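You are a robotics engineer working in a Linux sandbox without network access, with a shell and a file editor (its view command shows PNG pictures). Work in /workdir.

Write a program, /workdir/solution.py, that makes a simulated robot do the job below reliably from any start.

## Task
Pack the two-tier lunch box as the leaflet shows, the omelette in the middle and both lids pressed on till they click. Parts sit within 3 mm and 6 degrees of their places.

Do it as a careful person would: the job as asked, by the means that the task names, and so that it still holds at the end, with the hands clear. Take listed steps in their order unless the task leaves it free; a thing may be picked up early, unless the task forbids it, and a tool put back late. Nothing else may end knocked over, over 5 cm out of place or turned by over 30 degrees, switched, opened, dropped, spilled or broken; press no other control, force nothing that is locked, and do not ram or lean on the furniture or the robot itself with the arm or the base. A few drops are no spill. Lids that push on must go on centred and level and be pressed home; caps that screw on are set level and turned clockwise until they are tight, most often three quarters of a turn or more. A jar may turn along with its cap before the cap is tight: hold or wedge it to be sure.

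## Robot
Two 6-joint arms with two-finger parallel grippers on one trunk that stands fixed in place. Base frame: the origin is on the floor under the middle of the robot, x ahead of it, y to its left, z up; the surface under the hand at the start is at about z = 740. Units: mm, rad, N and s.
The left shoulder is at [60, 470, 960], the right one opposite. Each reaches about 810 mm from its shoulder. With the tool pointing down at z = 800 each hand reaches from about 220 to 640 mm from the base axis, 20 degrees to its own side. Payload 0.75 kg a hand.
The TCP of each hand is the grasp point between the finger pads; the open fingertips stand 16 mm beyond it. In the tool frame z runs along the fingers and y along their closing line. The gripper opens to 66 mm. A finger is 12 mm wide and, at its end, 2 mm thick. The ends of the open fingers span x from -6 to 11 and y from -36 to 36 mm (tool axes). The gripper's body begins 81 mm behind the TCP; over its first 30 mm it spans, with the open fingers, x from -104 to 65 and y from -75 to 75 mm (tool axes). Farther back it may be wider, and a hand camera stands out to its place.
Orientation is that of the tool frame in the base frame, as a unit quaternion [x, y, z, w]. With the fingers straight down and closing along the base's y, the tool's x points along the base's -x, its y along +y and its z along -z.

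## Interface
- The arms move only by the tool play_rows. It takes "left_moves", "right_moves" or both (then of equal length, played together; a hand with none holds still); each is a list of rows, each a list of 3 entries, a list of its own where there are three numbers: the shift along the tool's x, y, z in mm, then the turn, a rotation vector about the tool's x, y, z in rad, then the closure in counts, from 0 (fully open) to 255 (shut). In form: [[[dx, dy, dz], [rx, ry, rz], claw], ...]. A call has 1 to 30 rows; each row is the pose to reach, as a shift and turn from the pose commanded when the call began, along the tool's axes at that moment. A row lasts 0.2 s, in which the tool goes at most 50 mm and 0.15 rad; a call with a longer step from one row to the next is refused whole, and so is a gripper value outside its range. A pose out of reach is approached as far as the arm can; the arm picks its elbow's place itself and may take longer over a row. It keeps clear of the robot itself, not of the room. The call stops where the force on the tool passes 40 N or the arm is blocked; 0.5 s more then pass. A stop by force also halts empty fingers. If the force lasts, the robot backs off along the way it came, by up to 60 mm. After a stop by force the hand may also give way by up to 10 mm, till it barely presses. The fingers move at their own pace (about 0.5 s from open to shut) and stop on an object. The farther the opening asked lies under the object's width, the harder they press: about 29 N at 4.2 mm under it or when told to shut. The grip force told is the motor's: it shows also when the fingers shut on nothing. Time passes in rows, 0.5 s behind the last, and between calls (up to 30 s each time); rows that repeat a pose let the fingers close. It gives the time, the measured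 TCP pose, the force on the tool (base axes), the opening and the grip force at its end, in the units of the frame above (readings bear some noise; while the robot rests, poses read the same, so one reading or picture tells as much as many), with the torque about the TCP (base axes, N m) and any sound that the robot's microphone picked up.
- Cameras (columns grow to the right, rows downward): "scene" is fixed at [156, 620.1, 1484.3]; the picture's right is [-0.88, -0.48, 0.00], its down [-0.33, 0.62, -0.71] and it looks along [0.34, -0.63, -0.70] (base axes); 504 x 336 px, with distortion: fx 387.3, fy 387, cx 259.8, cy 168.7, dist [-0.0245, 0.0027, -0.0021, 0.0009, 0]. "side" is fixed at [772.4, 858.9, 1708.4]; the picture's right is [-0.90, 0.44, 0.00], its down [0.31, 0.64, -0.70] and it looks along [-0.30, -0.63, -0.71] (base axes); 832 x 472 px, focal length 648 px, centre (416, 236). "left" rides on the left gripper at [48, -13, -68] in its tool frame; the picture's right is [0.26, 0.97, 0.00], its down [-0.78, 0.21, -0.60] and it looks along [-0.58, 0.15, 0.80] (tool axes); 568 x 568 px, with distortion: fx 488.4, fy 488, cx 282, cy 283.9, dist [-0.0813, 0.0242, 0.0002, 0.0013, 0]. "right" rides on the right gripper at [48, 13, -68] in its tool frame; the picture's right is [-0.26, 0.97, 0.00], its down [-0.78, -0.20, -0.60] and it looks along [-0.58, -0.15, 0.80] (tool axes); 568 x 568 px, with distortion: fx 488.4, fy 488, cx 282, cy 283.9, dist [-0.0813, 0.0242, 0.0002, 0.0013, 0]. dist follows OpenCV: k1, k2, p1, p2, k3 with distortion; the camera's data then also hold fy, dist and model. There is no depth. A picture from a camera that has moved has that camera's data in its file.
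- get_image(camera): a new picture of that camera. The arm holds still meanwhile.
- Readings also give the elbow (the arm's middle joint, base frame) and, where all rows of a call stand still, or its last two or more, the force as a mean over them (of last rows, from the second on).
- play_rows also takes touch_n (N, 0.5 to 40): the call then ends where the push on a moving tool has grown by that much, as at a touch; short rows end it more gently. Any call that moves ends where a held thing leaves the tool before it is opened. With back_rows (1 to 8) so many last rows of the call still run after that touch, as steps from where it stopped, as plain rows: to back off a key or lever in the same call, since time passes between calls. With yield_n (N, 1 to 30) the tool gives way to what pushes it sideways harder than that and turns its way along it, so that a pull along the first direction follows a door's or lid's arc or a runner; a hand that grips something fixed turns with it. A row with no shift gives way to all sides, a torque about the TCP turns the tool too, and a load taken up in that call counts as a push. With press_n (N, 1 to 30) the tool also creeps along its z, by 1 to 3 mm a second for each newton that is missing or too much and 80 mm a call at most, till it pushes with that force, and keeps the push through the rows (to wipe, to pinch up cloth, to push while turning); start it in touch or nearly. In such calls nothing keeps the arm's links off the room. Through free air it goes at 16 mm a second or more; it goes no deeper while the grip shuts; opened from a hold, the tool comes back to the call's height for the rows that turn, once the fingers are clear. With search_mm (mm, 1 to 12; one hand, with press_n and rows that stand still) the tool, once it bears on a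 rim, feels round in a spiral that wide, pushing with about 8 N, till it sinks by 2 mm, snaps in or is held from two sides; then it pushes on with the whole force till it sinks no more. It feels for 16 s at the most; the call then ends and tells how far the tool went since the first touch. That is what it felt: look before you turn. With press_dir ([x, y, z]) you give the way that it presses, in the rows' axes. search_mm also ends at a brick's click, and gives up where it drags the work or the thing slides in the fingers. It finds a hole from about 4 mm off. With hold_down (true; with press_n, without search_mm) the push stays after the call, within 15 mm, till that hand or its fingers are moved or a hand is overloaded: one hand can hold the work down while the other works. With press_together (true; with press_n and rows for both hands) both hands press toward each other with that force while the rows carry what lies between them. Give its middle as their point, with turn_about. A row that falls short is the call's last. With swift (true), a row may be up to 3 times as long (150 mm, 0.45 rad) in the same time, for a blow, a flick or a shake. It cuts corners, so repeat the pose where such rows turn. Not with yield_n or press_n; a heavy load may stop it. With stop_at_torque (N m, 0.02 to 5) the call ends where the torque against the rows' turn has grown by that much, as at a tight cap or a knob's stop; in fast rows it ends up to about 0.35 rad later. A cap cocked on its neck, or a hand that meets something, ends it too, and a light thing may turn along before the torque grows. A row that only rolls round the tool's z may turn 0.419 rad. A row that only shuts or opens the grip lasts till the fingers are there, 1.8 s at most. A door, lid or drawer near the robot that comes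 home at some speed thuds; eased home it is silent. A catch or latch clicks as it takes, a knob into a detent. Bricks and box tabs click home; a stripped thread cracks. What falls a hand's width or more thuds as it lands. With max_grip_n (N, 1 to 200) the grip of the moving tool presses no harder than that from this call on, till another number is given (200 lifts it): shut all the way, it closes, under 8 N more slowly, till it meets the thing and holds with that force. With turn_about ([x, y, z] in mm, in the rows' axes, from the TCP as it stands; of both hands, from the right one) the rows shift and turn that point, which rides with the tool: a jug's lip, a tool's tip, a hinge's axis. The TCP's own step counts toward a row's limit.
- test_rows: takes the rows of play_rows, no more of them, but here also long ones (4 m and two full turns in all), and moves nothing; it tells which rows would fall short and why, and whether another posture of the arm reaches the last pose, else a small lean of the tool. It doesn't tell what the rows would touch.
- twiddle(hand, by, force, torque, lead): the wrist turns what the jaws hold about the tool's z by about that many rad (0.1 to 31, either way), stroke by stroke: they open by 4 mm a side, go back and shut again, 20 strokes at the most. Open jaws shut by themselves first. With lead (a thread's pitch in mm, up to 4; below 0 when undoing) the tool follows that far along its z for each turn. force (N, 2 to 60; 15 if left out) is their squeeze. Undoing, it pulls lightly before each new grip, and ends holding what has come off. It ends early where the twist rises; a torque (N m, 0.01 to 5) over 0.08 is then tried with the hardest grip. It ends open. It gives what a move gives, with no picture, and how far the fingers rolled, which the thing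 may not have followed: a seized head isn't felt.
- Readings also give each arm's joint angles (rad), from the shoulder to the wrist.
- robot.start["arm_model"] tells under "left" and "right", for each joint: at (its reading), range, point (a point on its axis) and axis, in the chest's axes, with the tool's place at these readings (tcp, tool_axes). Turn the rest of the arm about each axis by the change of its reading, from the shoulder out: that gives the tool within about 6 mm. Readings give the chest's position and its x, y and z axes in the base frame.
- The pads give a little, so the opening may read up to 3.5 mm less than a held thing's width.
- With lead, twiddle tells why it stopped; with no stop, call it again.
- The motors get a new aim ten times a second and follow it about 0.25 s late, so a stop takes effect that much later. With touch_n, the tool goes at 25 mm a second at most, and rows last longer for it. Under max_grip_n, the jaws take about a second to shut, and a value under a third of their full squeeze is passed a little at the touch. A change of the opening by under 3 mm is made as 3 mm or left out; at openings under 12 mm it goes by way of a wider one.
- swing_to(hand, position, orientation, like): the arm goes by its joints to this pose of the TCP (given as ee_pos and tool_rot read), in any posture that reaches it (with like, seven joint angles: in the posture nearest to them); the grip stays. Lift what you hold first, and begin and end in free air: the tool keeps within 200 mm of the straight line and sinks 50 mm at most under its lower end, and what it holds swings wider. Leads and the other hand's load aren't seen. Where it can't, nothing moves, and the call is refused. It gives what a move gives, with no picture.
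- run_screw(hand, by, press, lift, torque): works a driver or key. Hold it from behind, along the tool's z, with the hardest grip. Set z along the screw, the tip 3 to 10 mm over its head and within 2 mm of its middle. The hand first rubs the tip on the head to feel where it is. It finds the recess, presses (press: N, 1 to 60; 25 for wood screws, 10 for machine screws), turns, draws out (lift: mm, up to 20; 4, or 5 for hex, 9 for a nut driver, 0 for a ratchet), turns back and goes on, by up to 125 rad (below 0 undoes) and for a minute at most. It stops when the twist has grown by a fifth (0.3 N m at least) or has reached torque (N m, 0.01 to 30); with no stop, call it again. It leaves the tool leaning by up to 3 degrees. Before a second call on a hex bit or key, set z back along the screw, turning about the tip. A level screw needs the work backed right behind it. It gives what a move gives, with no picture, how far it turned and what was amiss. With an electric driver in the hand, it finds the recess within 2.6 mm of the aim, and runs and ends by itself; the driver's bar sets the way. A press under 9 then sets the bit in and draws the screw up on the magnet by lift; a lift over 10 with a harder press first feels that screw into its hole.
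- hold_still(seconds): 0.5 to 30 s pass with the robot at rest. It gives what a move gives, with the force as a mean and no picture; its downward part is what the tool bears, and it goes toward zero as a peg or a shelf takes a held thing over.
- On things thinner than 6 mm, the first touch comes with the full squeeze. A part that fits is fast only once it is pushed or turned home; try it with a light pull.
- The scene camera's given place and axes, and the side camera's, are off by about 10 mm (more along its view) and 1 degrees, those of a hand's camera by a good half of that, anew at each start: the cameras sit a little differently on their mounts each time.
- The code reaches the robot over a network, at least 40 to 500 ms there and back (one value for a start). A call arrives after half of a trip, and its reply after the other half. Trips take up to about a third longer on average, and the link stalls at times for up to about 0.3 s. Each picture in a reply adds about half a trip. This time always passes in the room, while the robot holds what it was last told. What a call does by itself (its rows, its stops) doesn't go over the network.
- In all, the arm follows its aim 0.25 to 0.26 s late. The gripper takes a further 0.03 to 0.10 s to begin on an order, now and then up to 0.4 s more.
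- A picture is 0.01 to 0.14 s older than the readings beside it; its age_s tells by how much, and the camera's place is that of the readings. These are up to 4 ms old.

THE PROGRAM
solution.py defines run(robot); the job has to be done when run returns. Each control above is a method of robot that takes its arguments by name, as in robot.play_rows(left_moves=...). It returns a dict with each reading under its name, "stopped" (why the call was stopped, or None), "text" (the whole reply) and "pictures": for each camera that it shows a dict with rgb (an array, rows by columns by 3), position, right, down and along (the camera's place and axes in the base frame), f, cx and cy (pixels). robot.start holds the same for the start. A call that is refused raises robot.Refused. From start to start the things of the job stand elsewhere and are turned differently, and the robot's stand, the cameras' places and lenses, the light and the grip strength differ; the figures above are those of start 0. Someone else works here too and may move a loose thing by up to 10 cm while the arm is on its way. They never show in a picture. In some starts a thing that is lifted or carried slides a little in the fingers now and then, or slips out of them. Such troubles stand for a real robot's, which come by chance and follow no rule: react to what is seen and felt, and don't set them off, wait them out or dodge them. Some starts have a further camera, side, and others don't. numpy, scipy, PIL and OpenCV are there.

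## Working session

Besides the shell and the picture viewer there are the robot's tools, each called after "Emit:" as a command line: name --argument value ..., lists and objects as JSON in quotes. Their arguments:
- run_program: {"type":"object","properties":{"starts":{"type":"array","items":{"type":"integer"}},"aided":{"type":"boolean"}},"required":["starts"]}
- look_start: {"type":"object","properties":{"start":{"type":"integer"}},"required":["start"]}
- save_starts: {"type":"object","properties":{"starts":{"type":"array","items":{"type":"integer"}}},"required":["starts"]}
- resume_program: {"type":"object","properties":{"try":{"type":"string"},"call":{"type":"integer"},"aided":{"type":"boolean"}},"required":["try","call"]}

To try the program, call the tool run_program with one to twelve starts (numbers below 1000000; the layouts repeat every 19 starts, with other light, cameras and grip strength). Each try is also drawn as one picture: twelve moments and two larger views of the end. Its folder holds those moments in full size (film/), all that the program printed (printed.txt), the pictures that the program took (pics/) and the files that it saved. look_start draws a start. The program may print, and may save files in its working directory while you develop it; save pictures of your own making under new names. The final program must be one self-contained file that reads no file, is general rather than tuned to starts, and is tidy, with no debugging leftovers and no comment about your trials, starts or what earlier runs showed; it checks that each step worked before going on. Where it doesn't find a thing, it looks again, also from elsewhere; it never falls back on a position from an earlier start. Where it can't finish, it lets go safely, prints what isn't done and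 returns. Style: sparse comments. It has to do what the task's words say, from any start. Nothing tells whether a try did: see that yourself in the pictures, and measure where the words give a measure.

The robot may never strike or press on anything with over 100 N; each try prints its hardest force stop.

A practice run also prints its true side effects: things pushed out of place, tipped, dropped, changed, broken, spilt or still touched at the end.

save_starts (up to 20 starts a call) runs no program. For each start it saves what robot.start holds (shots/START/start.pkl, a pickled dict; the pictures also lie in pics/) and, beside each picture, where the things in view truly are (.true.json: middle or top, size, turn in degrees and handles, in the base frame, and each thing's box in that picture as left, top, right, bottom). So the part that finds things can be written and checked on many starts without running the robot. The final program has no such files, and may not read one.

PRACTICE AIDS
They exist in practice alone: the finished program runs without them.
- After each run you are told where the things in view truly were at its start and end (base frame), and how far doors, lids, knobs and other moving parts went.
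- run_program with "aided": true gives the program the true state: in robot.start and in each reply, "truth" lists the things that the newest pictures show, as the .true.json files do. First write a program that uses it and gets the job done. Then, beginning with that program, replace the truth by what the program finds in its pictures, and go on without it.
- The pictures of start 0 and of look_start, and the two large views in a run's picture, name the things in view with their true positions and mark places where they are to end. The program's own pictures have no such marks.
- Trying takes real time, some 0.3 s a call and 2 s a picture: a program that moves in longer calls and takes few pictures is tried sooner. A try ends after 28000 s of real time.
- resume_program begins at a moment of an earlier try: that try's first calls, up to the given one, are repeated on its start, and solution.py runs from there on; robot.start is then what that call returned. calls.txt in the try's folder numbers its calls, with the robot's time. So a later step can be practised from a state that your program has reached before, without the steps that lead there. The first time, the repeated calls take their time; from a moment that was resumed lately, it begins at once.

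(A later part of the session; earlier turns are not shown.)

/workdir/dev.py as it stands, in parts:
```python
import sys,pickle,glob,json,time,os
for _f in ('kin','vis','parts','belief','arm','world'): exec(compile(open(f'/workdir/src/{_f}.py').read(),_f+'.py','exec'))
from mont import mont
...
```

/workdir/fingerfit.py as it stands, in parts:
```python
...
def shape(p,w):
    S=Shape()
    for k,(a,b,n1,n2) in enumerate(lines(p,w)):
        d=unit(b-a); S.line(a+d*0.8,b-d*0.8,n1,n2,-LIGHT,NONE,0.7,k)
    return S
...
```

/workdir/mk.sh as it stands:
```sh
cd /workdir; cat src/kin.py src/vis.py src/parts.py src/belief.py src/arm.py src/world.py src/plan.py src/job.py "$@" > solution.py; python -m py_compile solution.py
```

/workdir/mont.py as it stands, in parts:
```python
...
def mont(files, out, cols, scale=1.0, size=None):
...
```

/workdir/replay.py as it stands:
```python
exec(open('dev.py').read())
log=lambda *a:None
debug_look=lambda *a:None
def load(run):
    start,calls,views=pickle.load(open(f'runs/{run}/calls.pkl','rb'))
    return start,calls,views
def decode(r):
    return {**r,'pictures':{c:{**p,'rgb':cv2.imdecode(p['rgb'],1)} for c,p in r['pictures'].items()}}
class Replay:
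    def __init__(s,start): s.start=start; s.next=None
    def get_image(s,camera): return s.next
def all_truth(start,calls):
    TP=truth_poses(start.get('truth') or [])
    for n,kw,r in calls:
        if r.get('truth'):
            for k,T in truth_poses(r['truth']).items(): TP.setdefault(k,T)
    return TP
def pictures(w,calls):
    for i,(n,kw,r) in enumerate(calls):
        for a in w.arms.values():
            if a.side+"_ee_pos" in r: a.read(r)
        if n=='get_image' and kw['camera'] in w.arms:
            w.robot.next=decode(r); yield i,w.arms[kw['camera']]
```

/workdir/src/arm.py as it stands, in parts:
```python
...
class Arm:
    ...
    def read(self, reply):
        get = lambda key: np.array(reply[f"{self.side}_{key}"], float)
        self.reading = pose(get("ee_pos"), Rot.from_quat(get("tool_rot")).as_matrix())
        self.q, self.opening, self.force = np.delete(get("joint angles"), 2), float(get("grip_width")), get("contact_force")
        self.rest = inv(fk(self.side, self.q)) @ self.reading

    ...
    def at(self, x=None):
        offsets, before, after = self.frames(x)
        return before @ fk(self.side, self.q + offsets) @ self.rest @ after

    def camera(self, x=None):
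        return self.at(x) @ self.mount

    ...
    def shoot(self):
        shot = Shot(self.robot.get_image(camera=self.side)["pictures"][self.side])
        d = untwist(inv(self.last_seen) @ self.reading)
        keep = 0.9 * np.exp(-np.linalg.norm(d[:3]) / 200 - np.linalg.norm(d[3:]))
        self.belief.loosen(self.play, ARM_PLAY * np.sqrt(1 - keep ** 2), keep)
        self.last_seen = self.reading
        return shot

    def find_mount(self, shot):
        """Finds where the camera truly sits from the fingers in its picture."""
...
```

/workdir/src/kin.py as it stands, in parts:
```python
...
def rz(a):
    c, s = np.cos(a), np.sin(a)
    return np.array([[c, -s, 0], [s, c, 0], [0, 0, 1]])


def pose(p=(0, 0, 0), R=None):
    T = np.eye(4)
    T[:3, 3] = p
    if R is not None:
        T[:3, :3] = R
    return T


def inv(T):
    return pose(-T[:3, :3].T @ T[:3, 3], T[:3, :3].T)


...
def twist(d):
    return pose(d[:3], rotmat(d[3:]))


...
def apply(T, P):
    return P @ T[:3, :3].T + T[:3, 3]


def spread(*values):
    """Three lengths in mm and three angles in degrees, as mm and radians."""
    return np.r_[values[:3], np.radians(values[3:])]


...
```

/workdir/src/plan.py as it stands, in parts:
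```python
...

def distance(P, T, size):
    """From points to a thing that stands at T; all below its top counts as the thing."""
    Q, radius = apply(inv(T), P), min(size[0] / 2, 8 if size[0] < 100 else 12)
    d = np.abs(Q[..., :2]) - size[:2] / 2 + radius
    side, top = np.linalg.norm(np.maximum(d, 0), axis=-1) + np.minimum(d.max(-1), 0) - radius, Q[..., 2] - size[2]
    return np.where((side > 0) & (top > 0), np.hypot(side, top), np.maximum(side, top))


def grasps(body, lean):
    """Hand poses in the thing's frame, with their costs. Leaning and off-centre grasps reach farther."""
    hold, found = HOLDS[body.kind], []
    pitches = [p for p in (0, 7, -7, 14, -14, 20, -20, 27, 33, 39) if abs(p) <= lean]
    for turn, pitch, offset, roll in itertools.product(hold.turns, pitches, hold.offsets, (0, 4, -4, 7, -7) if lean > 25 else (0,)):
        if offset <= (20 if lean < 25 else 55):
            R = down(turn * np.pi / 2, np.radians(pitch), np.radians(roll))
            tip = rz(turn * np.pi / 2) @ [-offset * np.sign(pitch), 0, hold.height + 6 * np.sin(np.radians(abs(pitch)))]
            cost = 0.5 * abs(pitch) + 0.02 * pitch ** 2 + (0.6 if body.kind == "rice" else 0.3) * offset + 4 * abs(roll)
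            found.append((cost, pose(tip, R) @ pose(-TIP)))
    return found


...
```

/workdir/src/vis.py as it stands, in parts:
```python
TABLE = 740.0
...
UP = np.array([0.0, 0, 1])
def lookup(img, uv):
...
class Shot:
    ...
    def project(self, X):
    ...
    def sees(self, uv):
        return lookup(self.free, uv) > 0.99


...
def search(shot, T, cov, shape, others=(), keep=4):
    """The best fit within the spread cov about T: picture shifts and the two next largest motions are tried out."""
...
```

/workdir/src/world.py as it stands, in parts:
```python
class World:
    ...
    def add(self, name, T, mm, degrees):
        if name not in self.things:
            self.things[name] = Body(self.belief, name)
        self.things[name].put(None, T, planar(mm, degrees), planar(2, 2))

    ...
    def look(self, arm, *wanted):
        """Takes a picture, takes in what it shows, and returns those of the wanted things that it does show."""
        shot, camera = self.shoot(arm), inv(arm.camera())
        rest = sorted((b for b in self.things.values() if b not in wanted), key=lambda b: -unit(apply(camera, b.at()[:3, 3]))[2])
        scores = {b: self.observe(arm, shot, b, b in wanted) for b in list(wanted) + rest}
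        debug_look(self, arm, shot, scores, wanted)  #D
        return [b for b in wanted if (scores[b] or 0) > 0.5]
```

```bash
cd /workdir && cat > src/spot.py <<'EOF'


PALETTE = {"wood": (0, 0, 0), "red": (-0.05, -0.65, -0.53), "green": (-0.4, -0.03, -0.48), "yellow": (0.1, 0.0, -0.65),
           "white": (0.15, 0.25, 0.38), "black": (-0.9, -0.8, -0.62), "brown": (-0.15, -0.38, -0.55)}
LOOKS = {"rice": ("red", "white"), "inner": ("white", "white"), "upper": ("black", "black"), "lid": ("red", "red"),
         "rack": ("white", "brown"), "bean": ("green", "green"), "omelette": ("yellow", "yellow"), "tomato": ("red", "red")}
CELL = 2.5
FIELD = np.stack(np.meshgrid(np.arange(170, 770, CELL), np.arange(-520, 520, CELL), indexing="ij"), -1)


def colours(shot, camera, height):
    """A map from above of a level plane: how well each cell matches each colour, and where it is seen."""
    X = apply(inv(camera), np.dstack([FIELD, np.full(FIELD.shape[:2], height)]))
    uv = shot.project(X)
    seen, level = shot.sees(uv) & (X[..., 2] > 20), np.log(lookup(shot.rgb, uv) + 10)
    table = seen & (np.abs(FIELD - [440, 50]) < [220, 310]).all(2)
    d = level[seen][:, None] - np.median(level[table if table.sum() > 500 else seen], 0) - list(PALETTE.values())
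    cost = d.var(2) / 0.05 ** 2 + (d.mean(2) / 0.3) ** 2
    like = np.exp(-0.5 * (cost - cost.min(1, keepdims=True)))
    maps = np.zeros(seen.shape + (len(PALETTE),), np.float32)
    maps[seen] = like / like.sum(1, keepdims=True)
    return dict(zip(PALETTE, maps.transpose(2, 0, 1))), seen.astype(np.float32)


def spot(shot, camera, body, foot, allowed):
    """Likely poses of a thing that stands at the height foot, by its colours and outline, with their scores."""
    maps, seen = colours(shot, camera, foot + body.size[2] * (0.4 if body.kind == "rack" else 0.8))
    wall, filling = (maps[c] for c in LOOKS[body.kind])
    n = int(body.size[0] / 2 / CELL) + 12
    window = np.dstack([*np.mgrid[-n:n + 1, -n:n + 1] * CELL, np.full((2 * n + 1,) * 2, -100)])
    yaws, scores = np.radians(np.arange(0, 90 if body.size[0] < 100 else 180, 6)), []
    for yaw in yaws:
        d = distance(window, pose(R=rz(yaw)), body.size)
        zones = (d < -9, np.abs(d + 4) < 5, np.abs(d - 11) < 5)
        mean = lambda values, zone: cv2.filter2D(values, -1, (zone / zone.sum()).astype(np.float32), borderType=cv2.BORDER_CONSTANT)
        shares = [np.maximum(mean(seen, zone), 0.75) for zone in zones]
        core, rim, around = (mean(v, zone) / s for v, zone, s in zip((filling, np.maximum(wall, filling), wall * 0.5 + filling * 0.5), zones, shares))
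        scores.append((core + rim) / 2 - around)
    best, turn, found = np.max(scores, 0) * allowed, np.argmax(scores, 0), []
    while best.max() > 0.35 and len(found) < 3:
        k = np.unravel_index(best.argmax(), best.shape)
        found.append((best[k], pose([*FIELD[k], foot], rz(yaws[turn[k]]))))
        best[np.linalg.norm(FIELD - FIELD[k], axis=2) < body.size[0] / 2] = 0
    return found
EOF
cat > t_spot.py <<'EOF'
exec(open('replay.py').read()); exec(open('src/plan.py').read()); exec(open('src/spot.py').read())
res={}; ims=[]
COL=np.array([(120,160,190),(0,0,220),(0,180,0),(0,230,255),(255,255,255),(0,0,0),(0,70,130)],float)
for s in map(int,sys.argv[1:]):
    start,calls,_=load(f'009_start{s}'); w=World(Replay(start)); TP=all_truth(start,calls)
    for side,a in w.arms.items(): a.find_mount(Shot(start['pictures'][side]))
    for n,T in TP.items(): w.add(n,T,1,1)
    t0=time.time()
    for i,a in pictures(w,calls):
        w.look(a); shot=w.shoot(a); cam=a.camera()
        maps,seen=colours(shot,cam,765); im=(np.stack(list(maps.values()),-1)@COL+(1-seen)[...,None]*100).astype(np.uint8); ims.append(im[::-1,::-1])
        for b in w.things.values():
            if b.kind=='divider': continue
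            for sc,T in spot(shot,cam,b,TABLE,FIELD[...,0]<720):
                d=T[:2,3]-b.at()[:2,3]; per=90 if b.size[0]<100 else 180
                dy=(np.degrees(np.arctan2(T[1,0],T[0,0])-np.arctan2(b.at()[1,0],b.at()[0,0]))+per/2)%per-per/2
                res.setdefault(b.kind,[]).append((sc,np.linalg.norm(d),abs(dy),s,i))
    print(s,'%.1f'%(time.time()-t0))
for k,v in res.items():
    v=np.array(v); ok=v[:,1]<25
    print(k,'hits',ok.sum(),'score',np.percentile(v[ok,0],[0,25,50,100]),'err',np.percentile(v[ok,1],[50,90,100]),'yaw',np.percentile(v[ok,2],[50,90,100]),'best/start min %.2f'%min(v[ok&(v[:,3]==s),0].max(initial=0) for s in set(v[:,3])),'| false',(~ok).sum(),np.sort(v[~ok,0])[::-1][:4])
mont(ims[:16],'v/cls.png',4)
EOF
python t_spot.py 19 23
```

```text
19 54.8
23 57.4
rice hits 8 score [0.57 0.59 0.63 0.74] err [4.51 6.77 9.62] yaw [2.61 5.73 6.7 ] best/start min 0.66 | false 35 [0.81 0.76 0.74 0.74]
upper hits 6 score [0.47 0.7  0.86 0.95] err [ 6.57 15.93 17.72] yaw [1.93 2.2  2.27] best/start min 0.94 | false 23 [0.88 0.85 0.84 0.82]
tomato hits 5 score [0.73 0.76 0.78 0.82] err [2.95 7.62 9.04] yaw [ 6.01 10.32 11.88] best/start min 0.78 | false 35 [0.93 0.79 0.77 0.73]
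inner hits 8 score [0.42 0.63 0.67 0.71] err [3.08 4.26 5.54] yaw [2.26 3.06 3.19] best/start min 0.70 | false 28 [0.71 0.7  0.65 0.64]
rack hits 8 score [0.37 0.55 0.63 0.75] err [3.28 7.19 7.87] yaw [2.17 3.46 3.47] best/start min 0.75 | false 21 [0.71 0.61 0.6  0.58]
lid hits 9 score [0.39 0.68 0.79 0.9 ] err [ 5.52 19.52 20.58] yaw [2.31 2.36 2.4 ] best/start min 0.85 | false 8 [0.56 0.51 0.45 0.44]
bean hits 13 score [0.38 0.44 0.58 0.89] err [16.88 22.84 24.34] yaw [13.03 23.88 24.06] best/start min 0.86 | false 1 [0.48]
omelette hits 17 score [0.38 0.43 0.73 0.95] err [19.29 24.19 24.39] yaw [ 8.86 33.82 35.1 ] best/start min 0.94 | false 2 [0.48 0.36]
```

View /workdir/v/cls.png

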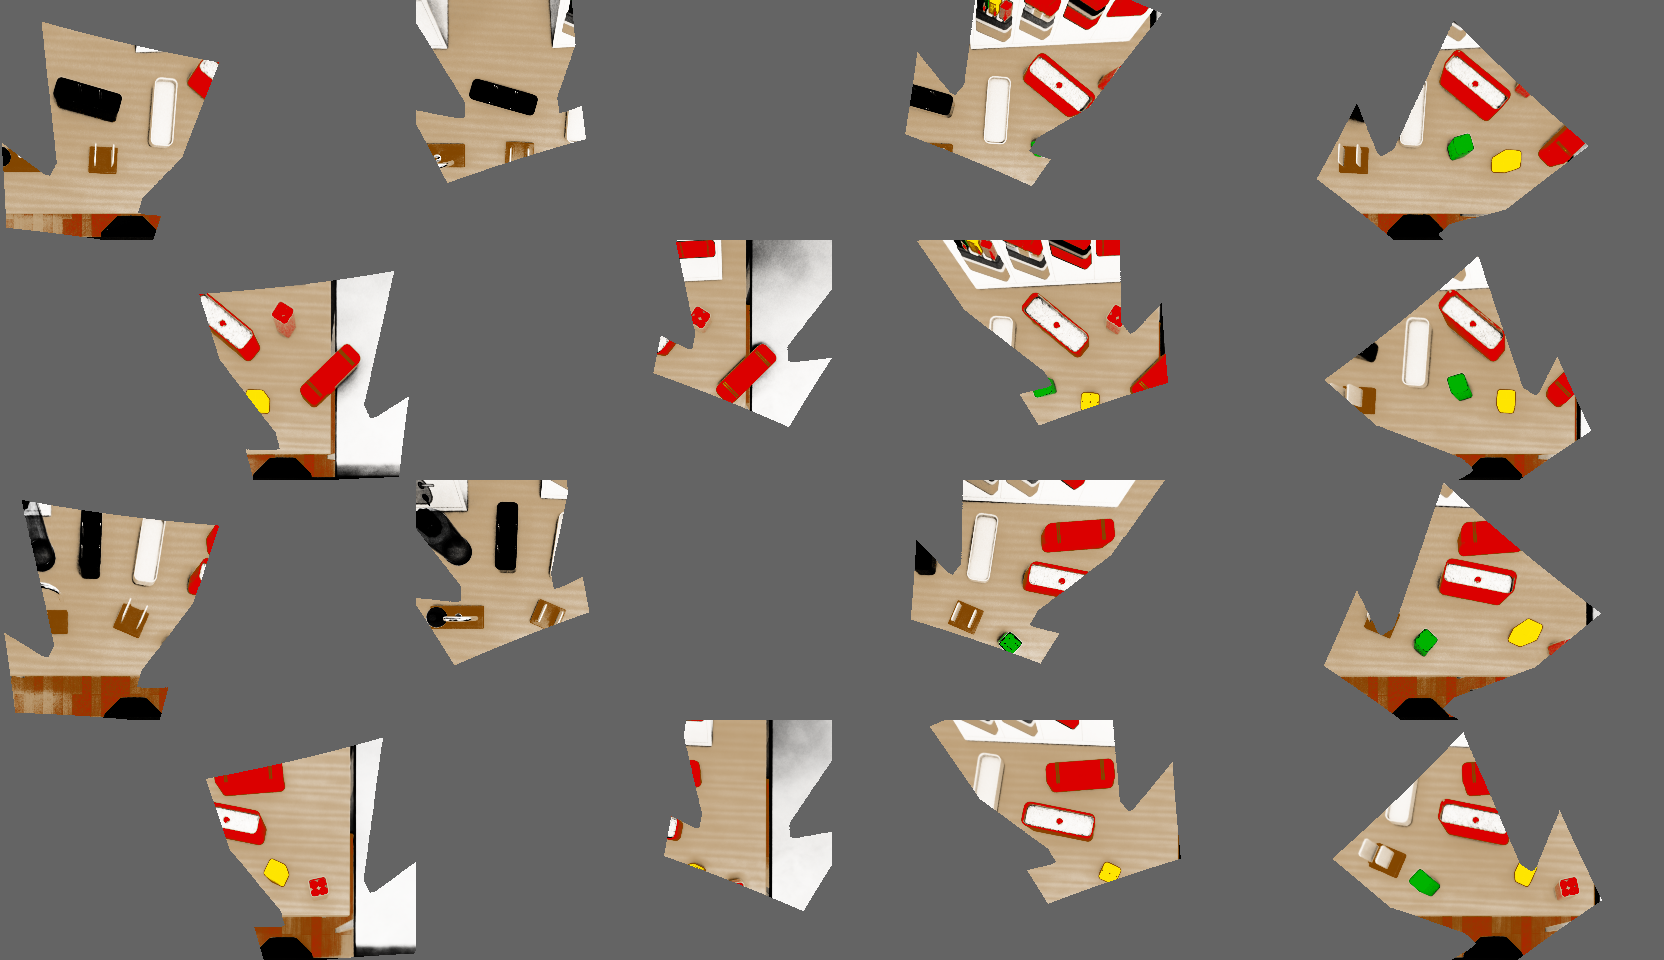

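```bash
cd /workdir && cat > src/spot.py <<'EOF'


PALETTE = {"wood": (0, 0, 0), "red": (-0.05, -0.65, -0.53), "green": (-0.4, -0.03, -0.48), "yellow": (0.1, 0.0, -0.65),
           "white": (0.15, 0.25, 0.38), "black": (-0.9, -0.8, -0.62), "brown": (-0.15, -0.38, -0.55), "blue": (-0.9, -0.5, 0)}
LOOKS = {"rice": ("red", "white"), "inner": ("white", "white"), "upper": ("black", "black"), "lid": ("red", "red"),
         "rack": ("white", "brown"), "bean": ("green", "green"), "omelette": ("yellow", "yellow"), "tomato": ("red", "red"),
         "divider": ("white", "white")}
CELL = 3.0
FIELD = np.stack(np.meshgrid(np.arange(170, 790, CELL), np.arange(-540, 540, CELL), [TABLE], indexing="ij"), -1)[:, :, 0]


def distance(P, T, size):
    """From points to a thing that stands at T; all below its top counts as the thing."""
    Q, radius = apply(inv(T), P), min(size[0] / 2, 8 if size[0] < 100 else 12)
    d = np.abs(Q[..., :2]) - size[:2] / 2 + radius
    side, top = np.linalg.norm(np.maximum(d, 0), axis=-1) + np.minimum(d.max(-1), 0) - radius, Q[..., 2] - size[2]
    return np.where((side > 0) & (top > 0), np.hypot(side, top), np.maximum(side, top))


def colours(shot, camera, height):
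    """Maps from above of a level plane: how well each cell matches each colour, taken relative to the table's."""
    X = apply(inv(camera), FIELD + (height - TABLE) * UP)
    uv = shot.project(X)
    seen, level = shot.sees(uv) & (X[..., 2] > 20), np.log(lookup(shot.rgb, uv) + 10)
    table = seen & (np.abs(FIELD[..., :2] - [440, 50]) < [220, 310]).all(2)
    maps = np.zeros(seen.shape + (len(PALETTE),), np.float32)
    if table.sum() > 300:
        d = level[seen][:, None] - np.median(level[table], 0) - list(PALETTE.values())
        cost = d.var(2) / 0.05 ** 2 + (d.mean(2) / 0.3) ** 2
        like = np.exp(-0.5 * (cost - cost.min(1, keepdims=True)))
        maps[seen] = like / like.sum(1, keepdims=True)
    return dict(zip(PALETTE, maps.transpose(2, 0, 1)))


def spot(shot, camera, body, foot, allowed):
    """Likely poses of a thing that stands at the height foot, by its colours, with their scores."""
    maps = colours(shot, camera, foot + body.size[2] * (0.4 if body.kind == "rack" else 0.8))
    wall, filling = (maps[c] for c in LOOKS[body.kind])
    own = np.maximum(wall, filling)
    if (filling * allowed).sum() * CELL ** 2 < 0.25 * body.size[0] * body.size[1]:
        return []
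    layers = (filling, own, (sum(maps.values()) - own + maps["wood"]) / 2)
    n = int(body.size[0] / 2 / CELL) + 10
    window = np.dstack([*np.mgrid[-n:n + 1, -n:n + 1] * CELL, np.full((2 * n + 1,) * 2, -100)])
    yaws, scores = np.radians(np.arange(0, 90 if body.size[0] < 100 else 180, 6)), []
    for yaw in yaws:
        d = distance(window, pose(R=rz(yaw)), body.size)
        zones = (d < -9, np.abs(d + 4) < 5, np.abs(d - 11) < 5)
        scores.append(sum(cv2.filter2D(layer, -1, np.float32(zone / zone.sum() / 3), borderType=cv2.BORDER_CONSTANT)
                          for layer, zone in zip(layers, zones)))
    best, turn, found = np.max(scores, 0) * allowed, np.argmax(scores, 0), []
    while best.max() > 0.66 and len(found) < 3:
        k = np.unravel_index(best.argmax(), best.shape)
        found.append((best[k], pose([*FIELD[k][:2], foot], rz(yaws[turn[k]]))))
        best[np.linalg.norm(FIELD - FIELD[k], axis=2) < body.size[0] / 2 + 15] = 0
    return found
EOF
python - <<'EOF'
import re
s=open('/workdir/src/plan.py').read()
a=s.index('def distance('); b=s.index('def grasps(')
open('/workdir/src/plan.py','w').write(s[:a]+s[b:])
EOF
sed -i "s/'kin','vis','parts','belief'/'kin','vis','parts','spot','belief'/" dev.py; sed -i 's#src/parts.py src/belief.py#src/parts.py src/spot.py src/belief.py#' mk.sh
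cat > t_spot.py <<'EOF'
exec(open('replay.py').read())
res={}
for s in map(int,sys.argv[1:]):
    start,calls,_=load(f'009_start{s}'); w=World(Replay(start)); TP=all_truth(start,calls)
    for side,a in w.arms.items(): a.find_mount(Shot(start['pictures'][side]))
    for n,T in TP.items(): w.add(n,T,1,1)
    t0=time.time()
    for i,a in pictures(w,calls):
        w.look(a); shot=w.shoot(a); cam=a.camera()
        for b in w.things.values():
            if b.kind=='divider': continue
            for sc,T in spot(shot,cam,b,TABLE,(FIELD[...,0]<720)&(FIELD[...,0]>225)):
                m=search(shot,inv(cam)@T,np.diag(spread(5,5,8,2.5,2.5,5 if b.size[0]>100 else 12)**2),b.shape)
                T=T@twist(m.shift)
                d=T[:2,3]-b.at()[:2,3]; per=90 if b.size[0]<100 else 180
                dy=(np.degrees(np.arctan2(T[1,0],T[0,0])-np.arctan2(b.at()[1,0],b.at()[0,0]))+per/2)%per-per/2
                res.setdefault(b.kind,[]).append((sc,np.linalg.norm(d),abs(dy),s,i,m.score,m.count))
    print(s,'%.1f'%(time.time()-t0))
pickle.dump(res,open(f'spot_{sys.argv[1]}.pkl','wb'))
EOF
cat > t_spot2.py <<'EOF'
import pickle,numpy as np,glob
np.set_printoptions(precision=2,suppress=True,linewidth=200)
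res={}
for f in glob.glob('spot_*.pkl'):
    for k,v in pickle.load(open(f,'rb')).items(): res.setdefault(k,[]).extend(v)
for k,v in res.items():
    v=np.array(v); ok=v[:,1]<15
    print(k,'hits',ok.sum(),'col',np.percentile(v[ok,0],[0,25,50,100]),'edge',np.percentile(v[ok,5],[0,10,25,50]),'n',np.percentile(v[ok,6],[0,50]),'err',np.percentile(v[ok,1],[50,90,100]),'yaw',np.percentile(v[ok,2],[50,90,100]),'best/start min %.2f'%min(v[ok&(v[:,3]==s),5].max(initial=0) for s in range(19,29)))
    f=v[~ok]; f=f[np.argsort(-f[:,5])][:4]
    print('    false',(~ok).sum(),[(round(a[0],2),round(a[5],2),int(a[6]),int(a[1]),int(a[3]),int(a[4])) for a in f.tolist()])
EOF
export OMP_NUM_THREADS=1 OPENBLAS_NUM_THREADS=1; python t_spot.py 19 20 21 22 23 & python t_spot.py 24 25 26 27 28; wait; python t_spot2.py
```

```text
19 32.0
20 30.2
21 37.1
22 30.0
23 28.9
24 31.7
25 34.2
26 34.0
27 32.9
28 33.9
rice hits 25 col [0.67 0.68 0.7  0.81] edge [0.56 0.65 0.69 0.72] n [253. 357.] err [0.45 1.51 2.61] yaw [0.11 0.4  0.68] best/start min 0.00
    false 78 [(0.68, 0.65, 335, 48, 28, 3), (0.76, 0.62, 364, 45, 28, 7), (0.74, 0.37, 333, 234, 21, 16), (0.73, 0.36, 369, 162, 27, 18)]
upper hits 20 col [0.67 0.86 0.91 0.96] edge [0.53 0.64 0.69 0.74] n [160.  327.5] err [1.01 2.63 5.06] yaw [0.28 0.67 1.02] best/start min 0.00
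    false 2 [(0.93, 0.67, 231, 45, 28, 3), (0.95, 0.52, 340, 44, 28, 5)]
tomato hits 26 col [0.7  0.8  0.83 0.87] edge [0.64 0.69 0.72 0.75] n [ 99.  181.5] err [1.37 4.04 5.36] yaw [0.16 0.81 0.95] best/start min 0.73
    false 131 [(0.75, 0.54, 117, 147, 28, 14), (0.85, 0.5, 100, 214, 19, 3), (0.69, 0.5, 161, 188, 27, 3), (0.81, 0.48, 140, 66, 28, 16)]
inner hits 24 col [0.69 0.78 0.81 0.84] edge [0.82 0.87 0.91 0.93] n [149.  248.5] err [ 0.53  1.6  12.49] yaw [0.14 0.52 1.31] best/start min 0.00
    false 67 [(0.86, 0.91, 176, 46, 28, 9), (0.74, 0.68, 185, 120, 26, 7), (0.67, 0.59, 229, 26, 28, 18), (0.73, 0.58, 235, 160, 19, 16)]
rack hits 24 col [0.67 0.71 0.75 0.83] edge [0.56 0.62 0.67 0.76] n [114. 145.] err [ 1.31  6.86 11.73] yaw [0.14 0.52 1.56] best/start min 0.00
    false 11 [(0.84, 0.7, 146, 48, 28, 9), (0.72, 0.67, 130, 330, 20, 3), (0.69, 0.59, 116, 299, 25, 5), (0.72, 0.59, 173, 45, 28, 3)]
omelette hits 38 col [0.68 0.8  0.9  0.97] edge [0.6  0.7  0.77 0.79] n [ 58.  186.5] err [1.36 5.69 9.79] yaw [0.3  1.02 3.12] best/start min 0.81
    false 4 [(0.86, 0.49, 158, 19, 27, 3), (0.86, 0.46, 91, 84, 28, 9), (0.69, 0.25, 176, 24, 24, 18), (0.7, 0.24, 177, 35, 23, 9)]
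lid hits 27 col [0.67 0.76 0.8  0.89] edge [0.57 0.63 0.73 0.8 ] n [211. 348.] err [0.28 4.38 6.36] yaw [0.08 0.38 1.43] best/start min 0.80
    false 3 [(0.78, 0.65, 330, 53, 28, 9), (0.67, 0.4, 244, 32, 24, 9), (0.69, 0.37, 308, 29, 25, 16)]
bean hits 27 col [0.7  0.85 0.9  0.94] edge [0.66 0.71 0.72 0.73] n [100. 176.] err [1.87 3.75 6.35] yaw [0.25 1.97 3.19] best/start min 0.73
    false 5 [(0.7, 0.7, 102, 46, 28, 7), (0.91, 0.69, 187, 49, 28, 9), (0.85, 0.64, 114, 20, 21, 12), (0.82, 0.61, 178, 15, 22, 9)]
```

```bash
cd /workdir && for s in 9 12; do echo == $s; grep -E "fetch|placed|pressed|heard|gaps" runs/008_start$s/log.txt | grep -v lower | sed -E 's/\]\, \[/|/g' | awk '/gaps/{n++;next}{print substr($0,1,110), n; n=0}'; done
```

```text
== 9
[45] fetch rice left 26.50830243021852 [ -2.7   0.   38.1   0.  160.    0. ] 
[72] fetch inner left 27.962083236515127 [  3.   0.  22.   0. 180.   0.] 0
[103]    placed inner [-0.1  0.3  1.4  0.3 -0.2 -0.8] 3
[111]    >> None ['heard: snap'] 0
[116]    pressed inner [-0.1  0.3 36.9  0.4 -0.2 -0.8] 0
[116] fetch upper left 25.439022280424183 [ -3.   0.  30. 180.  -0.   0.] 0
[154]    placed upper [-0.  -0.4 -0.4  0.2 -0.1  0.1] 3
[154] fetch divider left 10.84377391054203 [   0.     3.    37.   127.3 -127.3   -0. ] 0
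[190]    placed divider [-0.   0.9  1.3  0.7  0.5 -0.1] 3
[190] fetch divider2 left 9.08046738555648 [   0.     3.    37.   127.3 -127.3   -0. ] 0
[225]    placed divider2 [-0.9  0.9  1.1  0.6  0.7  0.1] 3
[225] fetch bean right 40.14150409419219 [   0.     1.    47.5 -123.7  123.7    7.6] 0
[264]    placed bean [ 0.2 -0.2  1.4 -0.3  0.   0.2] 3
[264] fetch omelette right 35.614891254980165 [ -0.   -3.   46.5 127.3 127.3   0. ] 0
[304]    placed omelette [ 1.3 -0.9  1.  -0.2 -0.   0.4] 3
[304] fetch tomato right 35.33205475303097 [  3.    0.   46.5   0.  180.    0. ] 0
[341]    placed tomato [0.9 1.4 0.9 0.4 0.  0.3] 3
[341] fetch lid right 15.331193558102637 [ -3.   0.  22. 180.  -0.   0.] 0
[420]    placed lid [ 0.1 -0.2 46.1  0.1 -0.   0. ] 12
[430]    >> None ['heard: snap'] 0
[436]    pressed lid [ 0.1 -0.2 67.1  0.1 -0.   0. ] 0
== 12
[45] fetch rice left 9.791618393018243 [  1.   0.  37.   0. 173.   0.] 
[66] fetch inner left 27.216644290332752 [ -3.   0.  22. 180.  -0.   0.] 0
[98]    placed inner [-0.5 -0.   1.8 -0.4 -0.  -0.3] 3
[105]    >> None ['heard: snap'] 0
[110]    pressed inner [  0.4  -0.2  37.3   0.1  -0.6 179.8] 0
[110] fetch upper left 18.507489357083507 [  3.   0.  30.   0. 180.   0.] 0
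[151]    placed upper [-0.   0.4 -0.7 -0.1 -0.1 -0.1] 3
[151] fetch divider left 10.017183638850817 [   0.     3.    37.   127.3 -127.3   -0. ] 0
[187]    placed divider [-0.8  1.2  1.1  1.   0.2 -0.1] 3
[187] fetch divider2 left 7.937688214593631 [   0.     3.    37.   127.3 -127.3   -0. ] 0
[222]    placed divider2 [-0.1  0.6  1.3  0.8  0.  -0.1] 3
[222] fetch bean right 36.809719346179 [   0.     3.    46.5  127.3 -127.3   -0. ] 0
[259]    placed bean [-1.2  0.9  1.4  0.5  0.1 -0.1] 3
[259] fetch omelette right 35.92526964366086 [  3.    0.   46.5   0.  180.    0. ] 0
[299]    placed omelette [ 0.6  1.1  1.  -0.  -0.4 -0.1] 3
[299] fetch tomato right 36.15455850241179 [ -0.   -3.   46.5 127.3 127.3   0. ] 0
[334]    placed tomato [ 0.4 -0.4  1.1 -0.  -0.3  0.2] 3
[334] fetch lid right 27.18720778837033 [ -4.9   0.   22.2 179.7  -0.   11. ] 0
[411]    placed lid [ 0.5  0.7 46.4  0.2 -0.1  0. ] 12
[421]    >> None ['heard: snap'] 0
[427]    pressed lid [  -0.5   -0.7   67.4   -0.1   -0.4 -180. ] 0
```

```bash
cd /workdir && python - <<'EOF'
import json,numpy as np
N={'rice tier','upper tier','inner lid','lunch box lid','bean cup','omelette cup','tomato cup','divider','divider rack'}
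for i in range(19):
    T={}
    for c in ['scene','side','left','right']:
        try:
            for x in json.load(open(f'shots/{i}/pics/000_{c}.true.json'))['things']: T[(x['name'],tuple(x['centre']))]=x
        except FileNotFoundError: pass
    parts=[x for x in T.values() if x['name'] in N]
    out=[]
    for x in T.values():
        if x['name'] in N or abs(x['centre'][1])>560: continue
        d=min((np.hypot(*(np.array(p['centre'][:2])-x['centre'][:2])),p['name'][:5]) for p in parts)
        if d[0]<190: out.append(f"{x['name'][:14]}{x['centre'][:2]}{x['size'] if i<2 else ''} top{x['foot_top_z'][1]-740:.0f} y{x['yaw']:.0f} {d[1]}{d[0]:.0f}")
    print(i,' | '.join(out).replace('.0',''))
EOF
```

```text
0 filter spout[375, 428][68, 19, 117] top130 y-90 divid147
1 filter spout[325, 328][68, 19, 117] top130 y-90 upper150 | filter housing[500, 375][72, 72, 130] top130 y90 upper164 | spout stand[325, 375][140, 60, 27] top27 y-90 upper185
2 
3 filter spout[425, 378] top130 y-90 divid163
4 filter spout[425, 378] top130 y-90 divid173
5 
6 
7 
8 
9 filter spout[375, 428] top130 y-90 divid185
10 filter spout[375, 378] top130 y-90 upper168
11 filter spout[375, 328] top130 y-90 divid146
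12 filter spout[375, 428] top130 y-90 divid145
13 filter spout[375, 528] top130 y-90 upper168
14 
15 filter spout[425, 428] top130 y-90 divid162
16 
17 
18 filter spout[375, 428] top130 y-90 upper183
```

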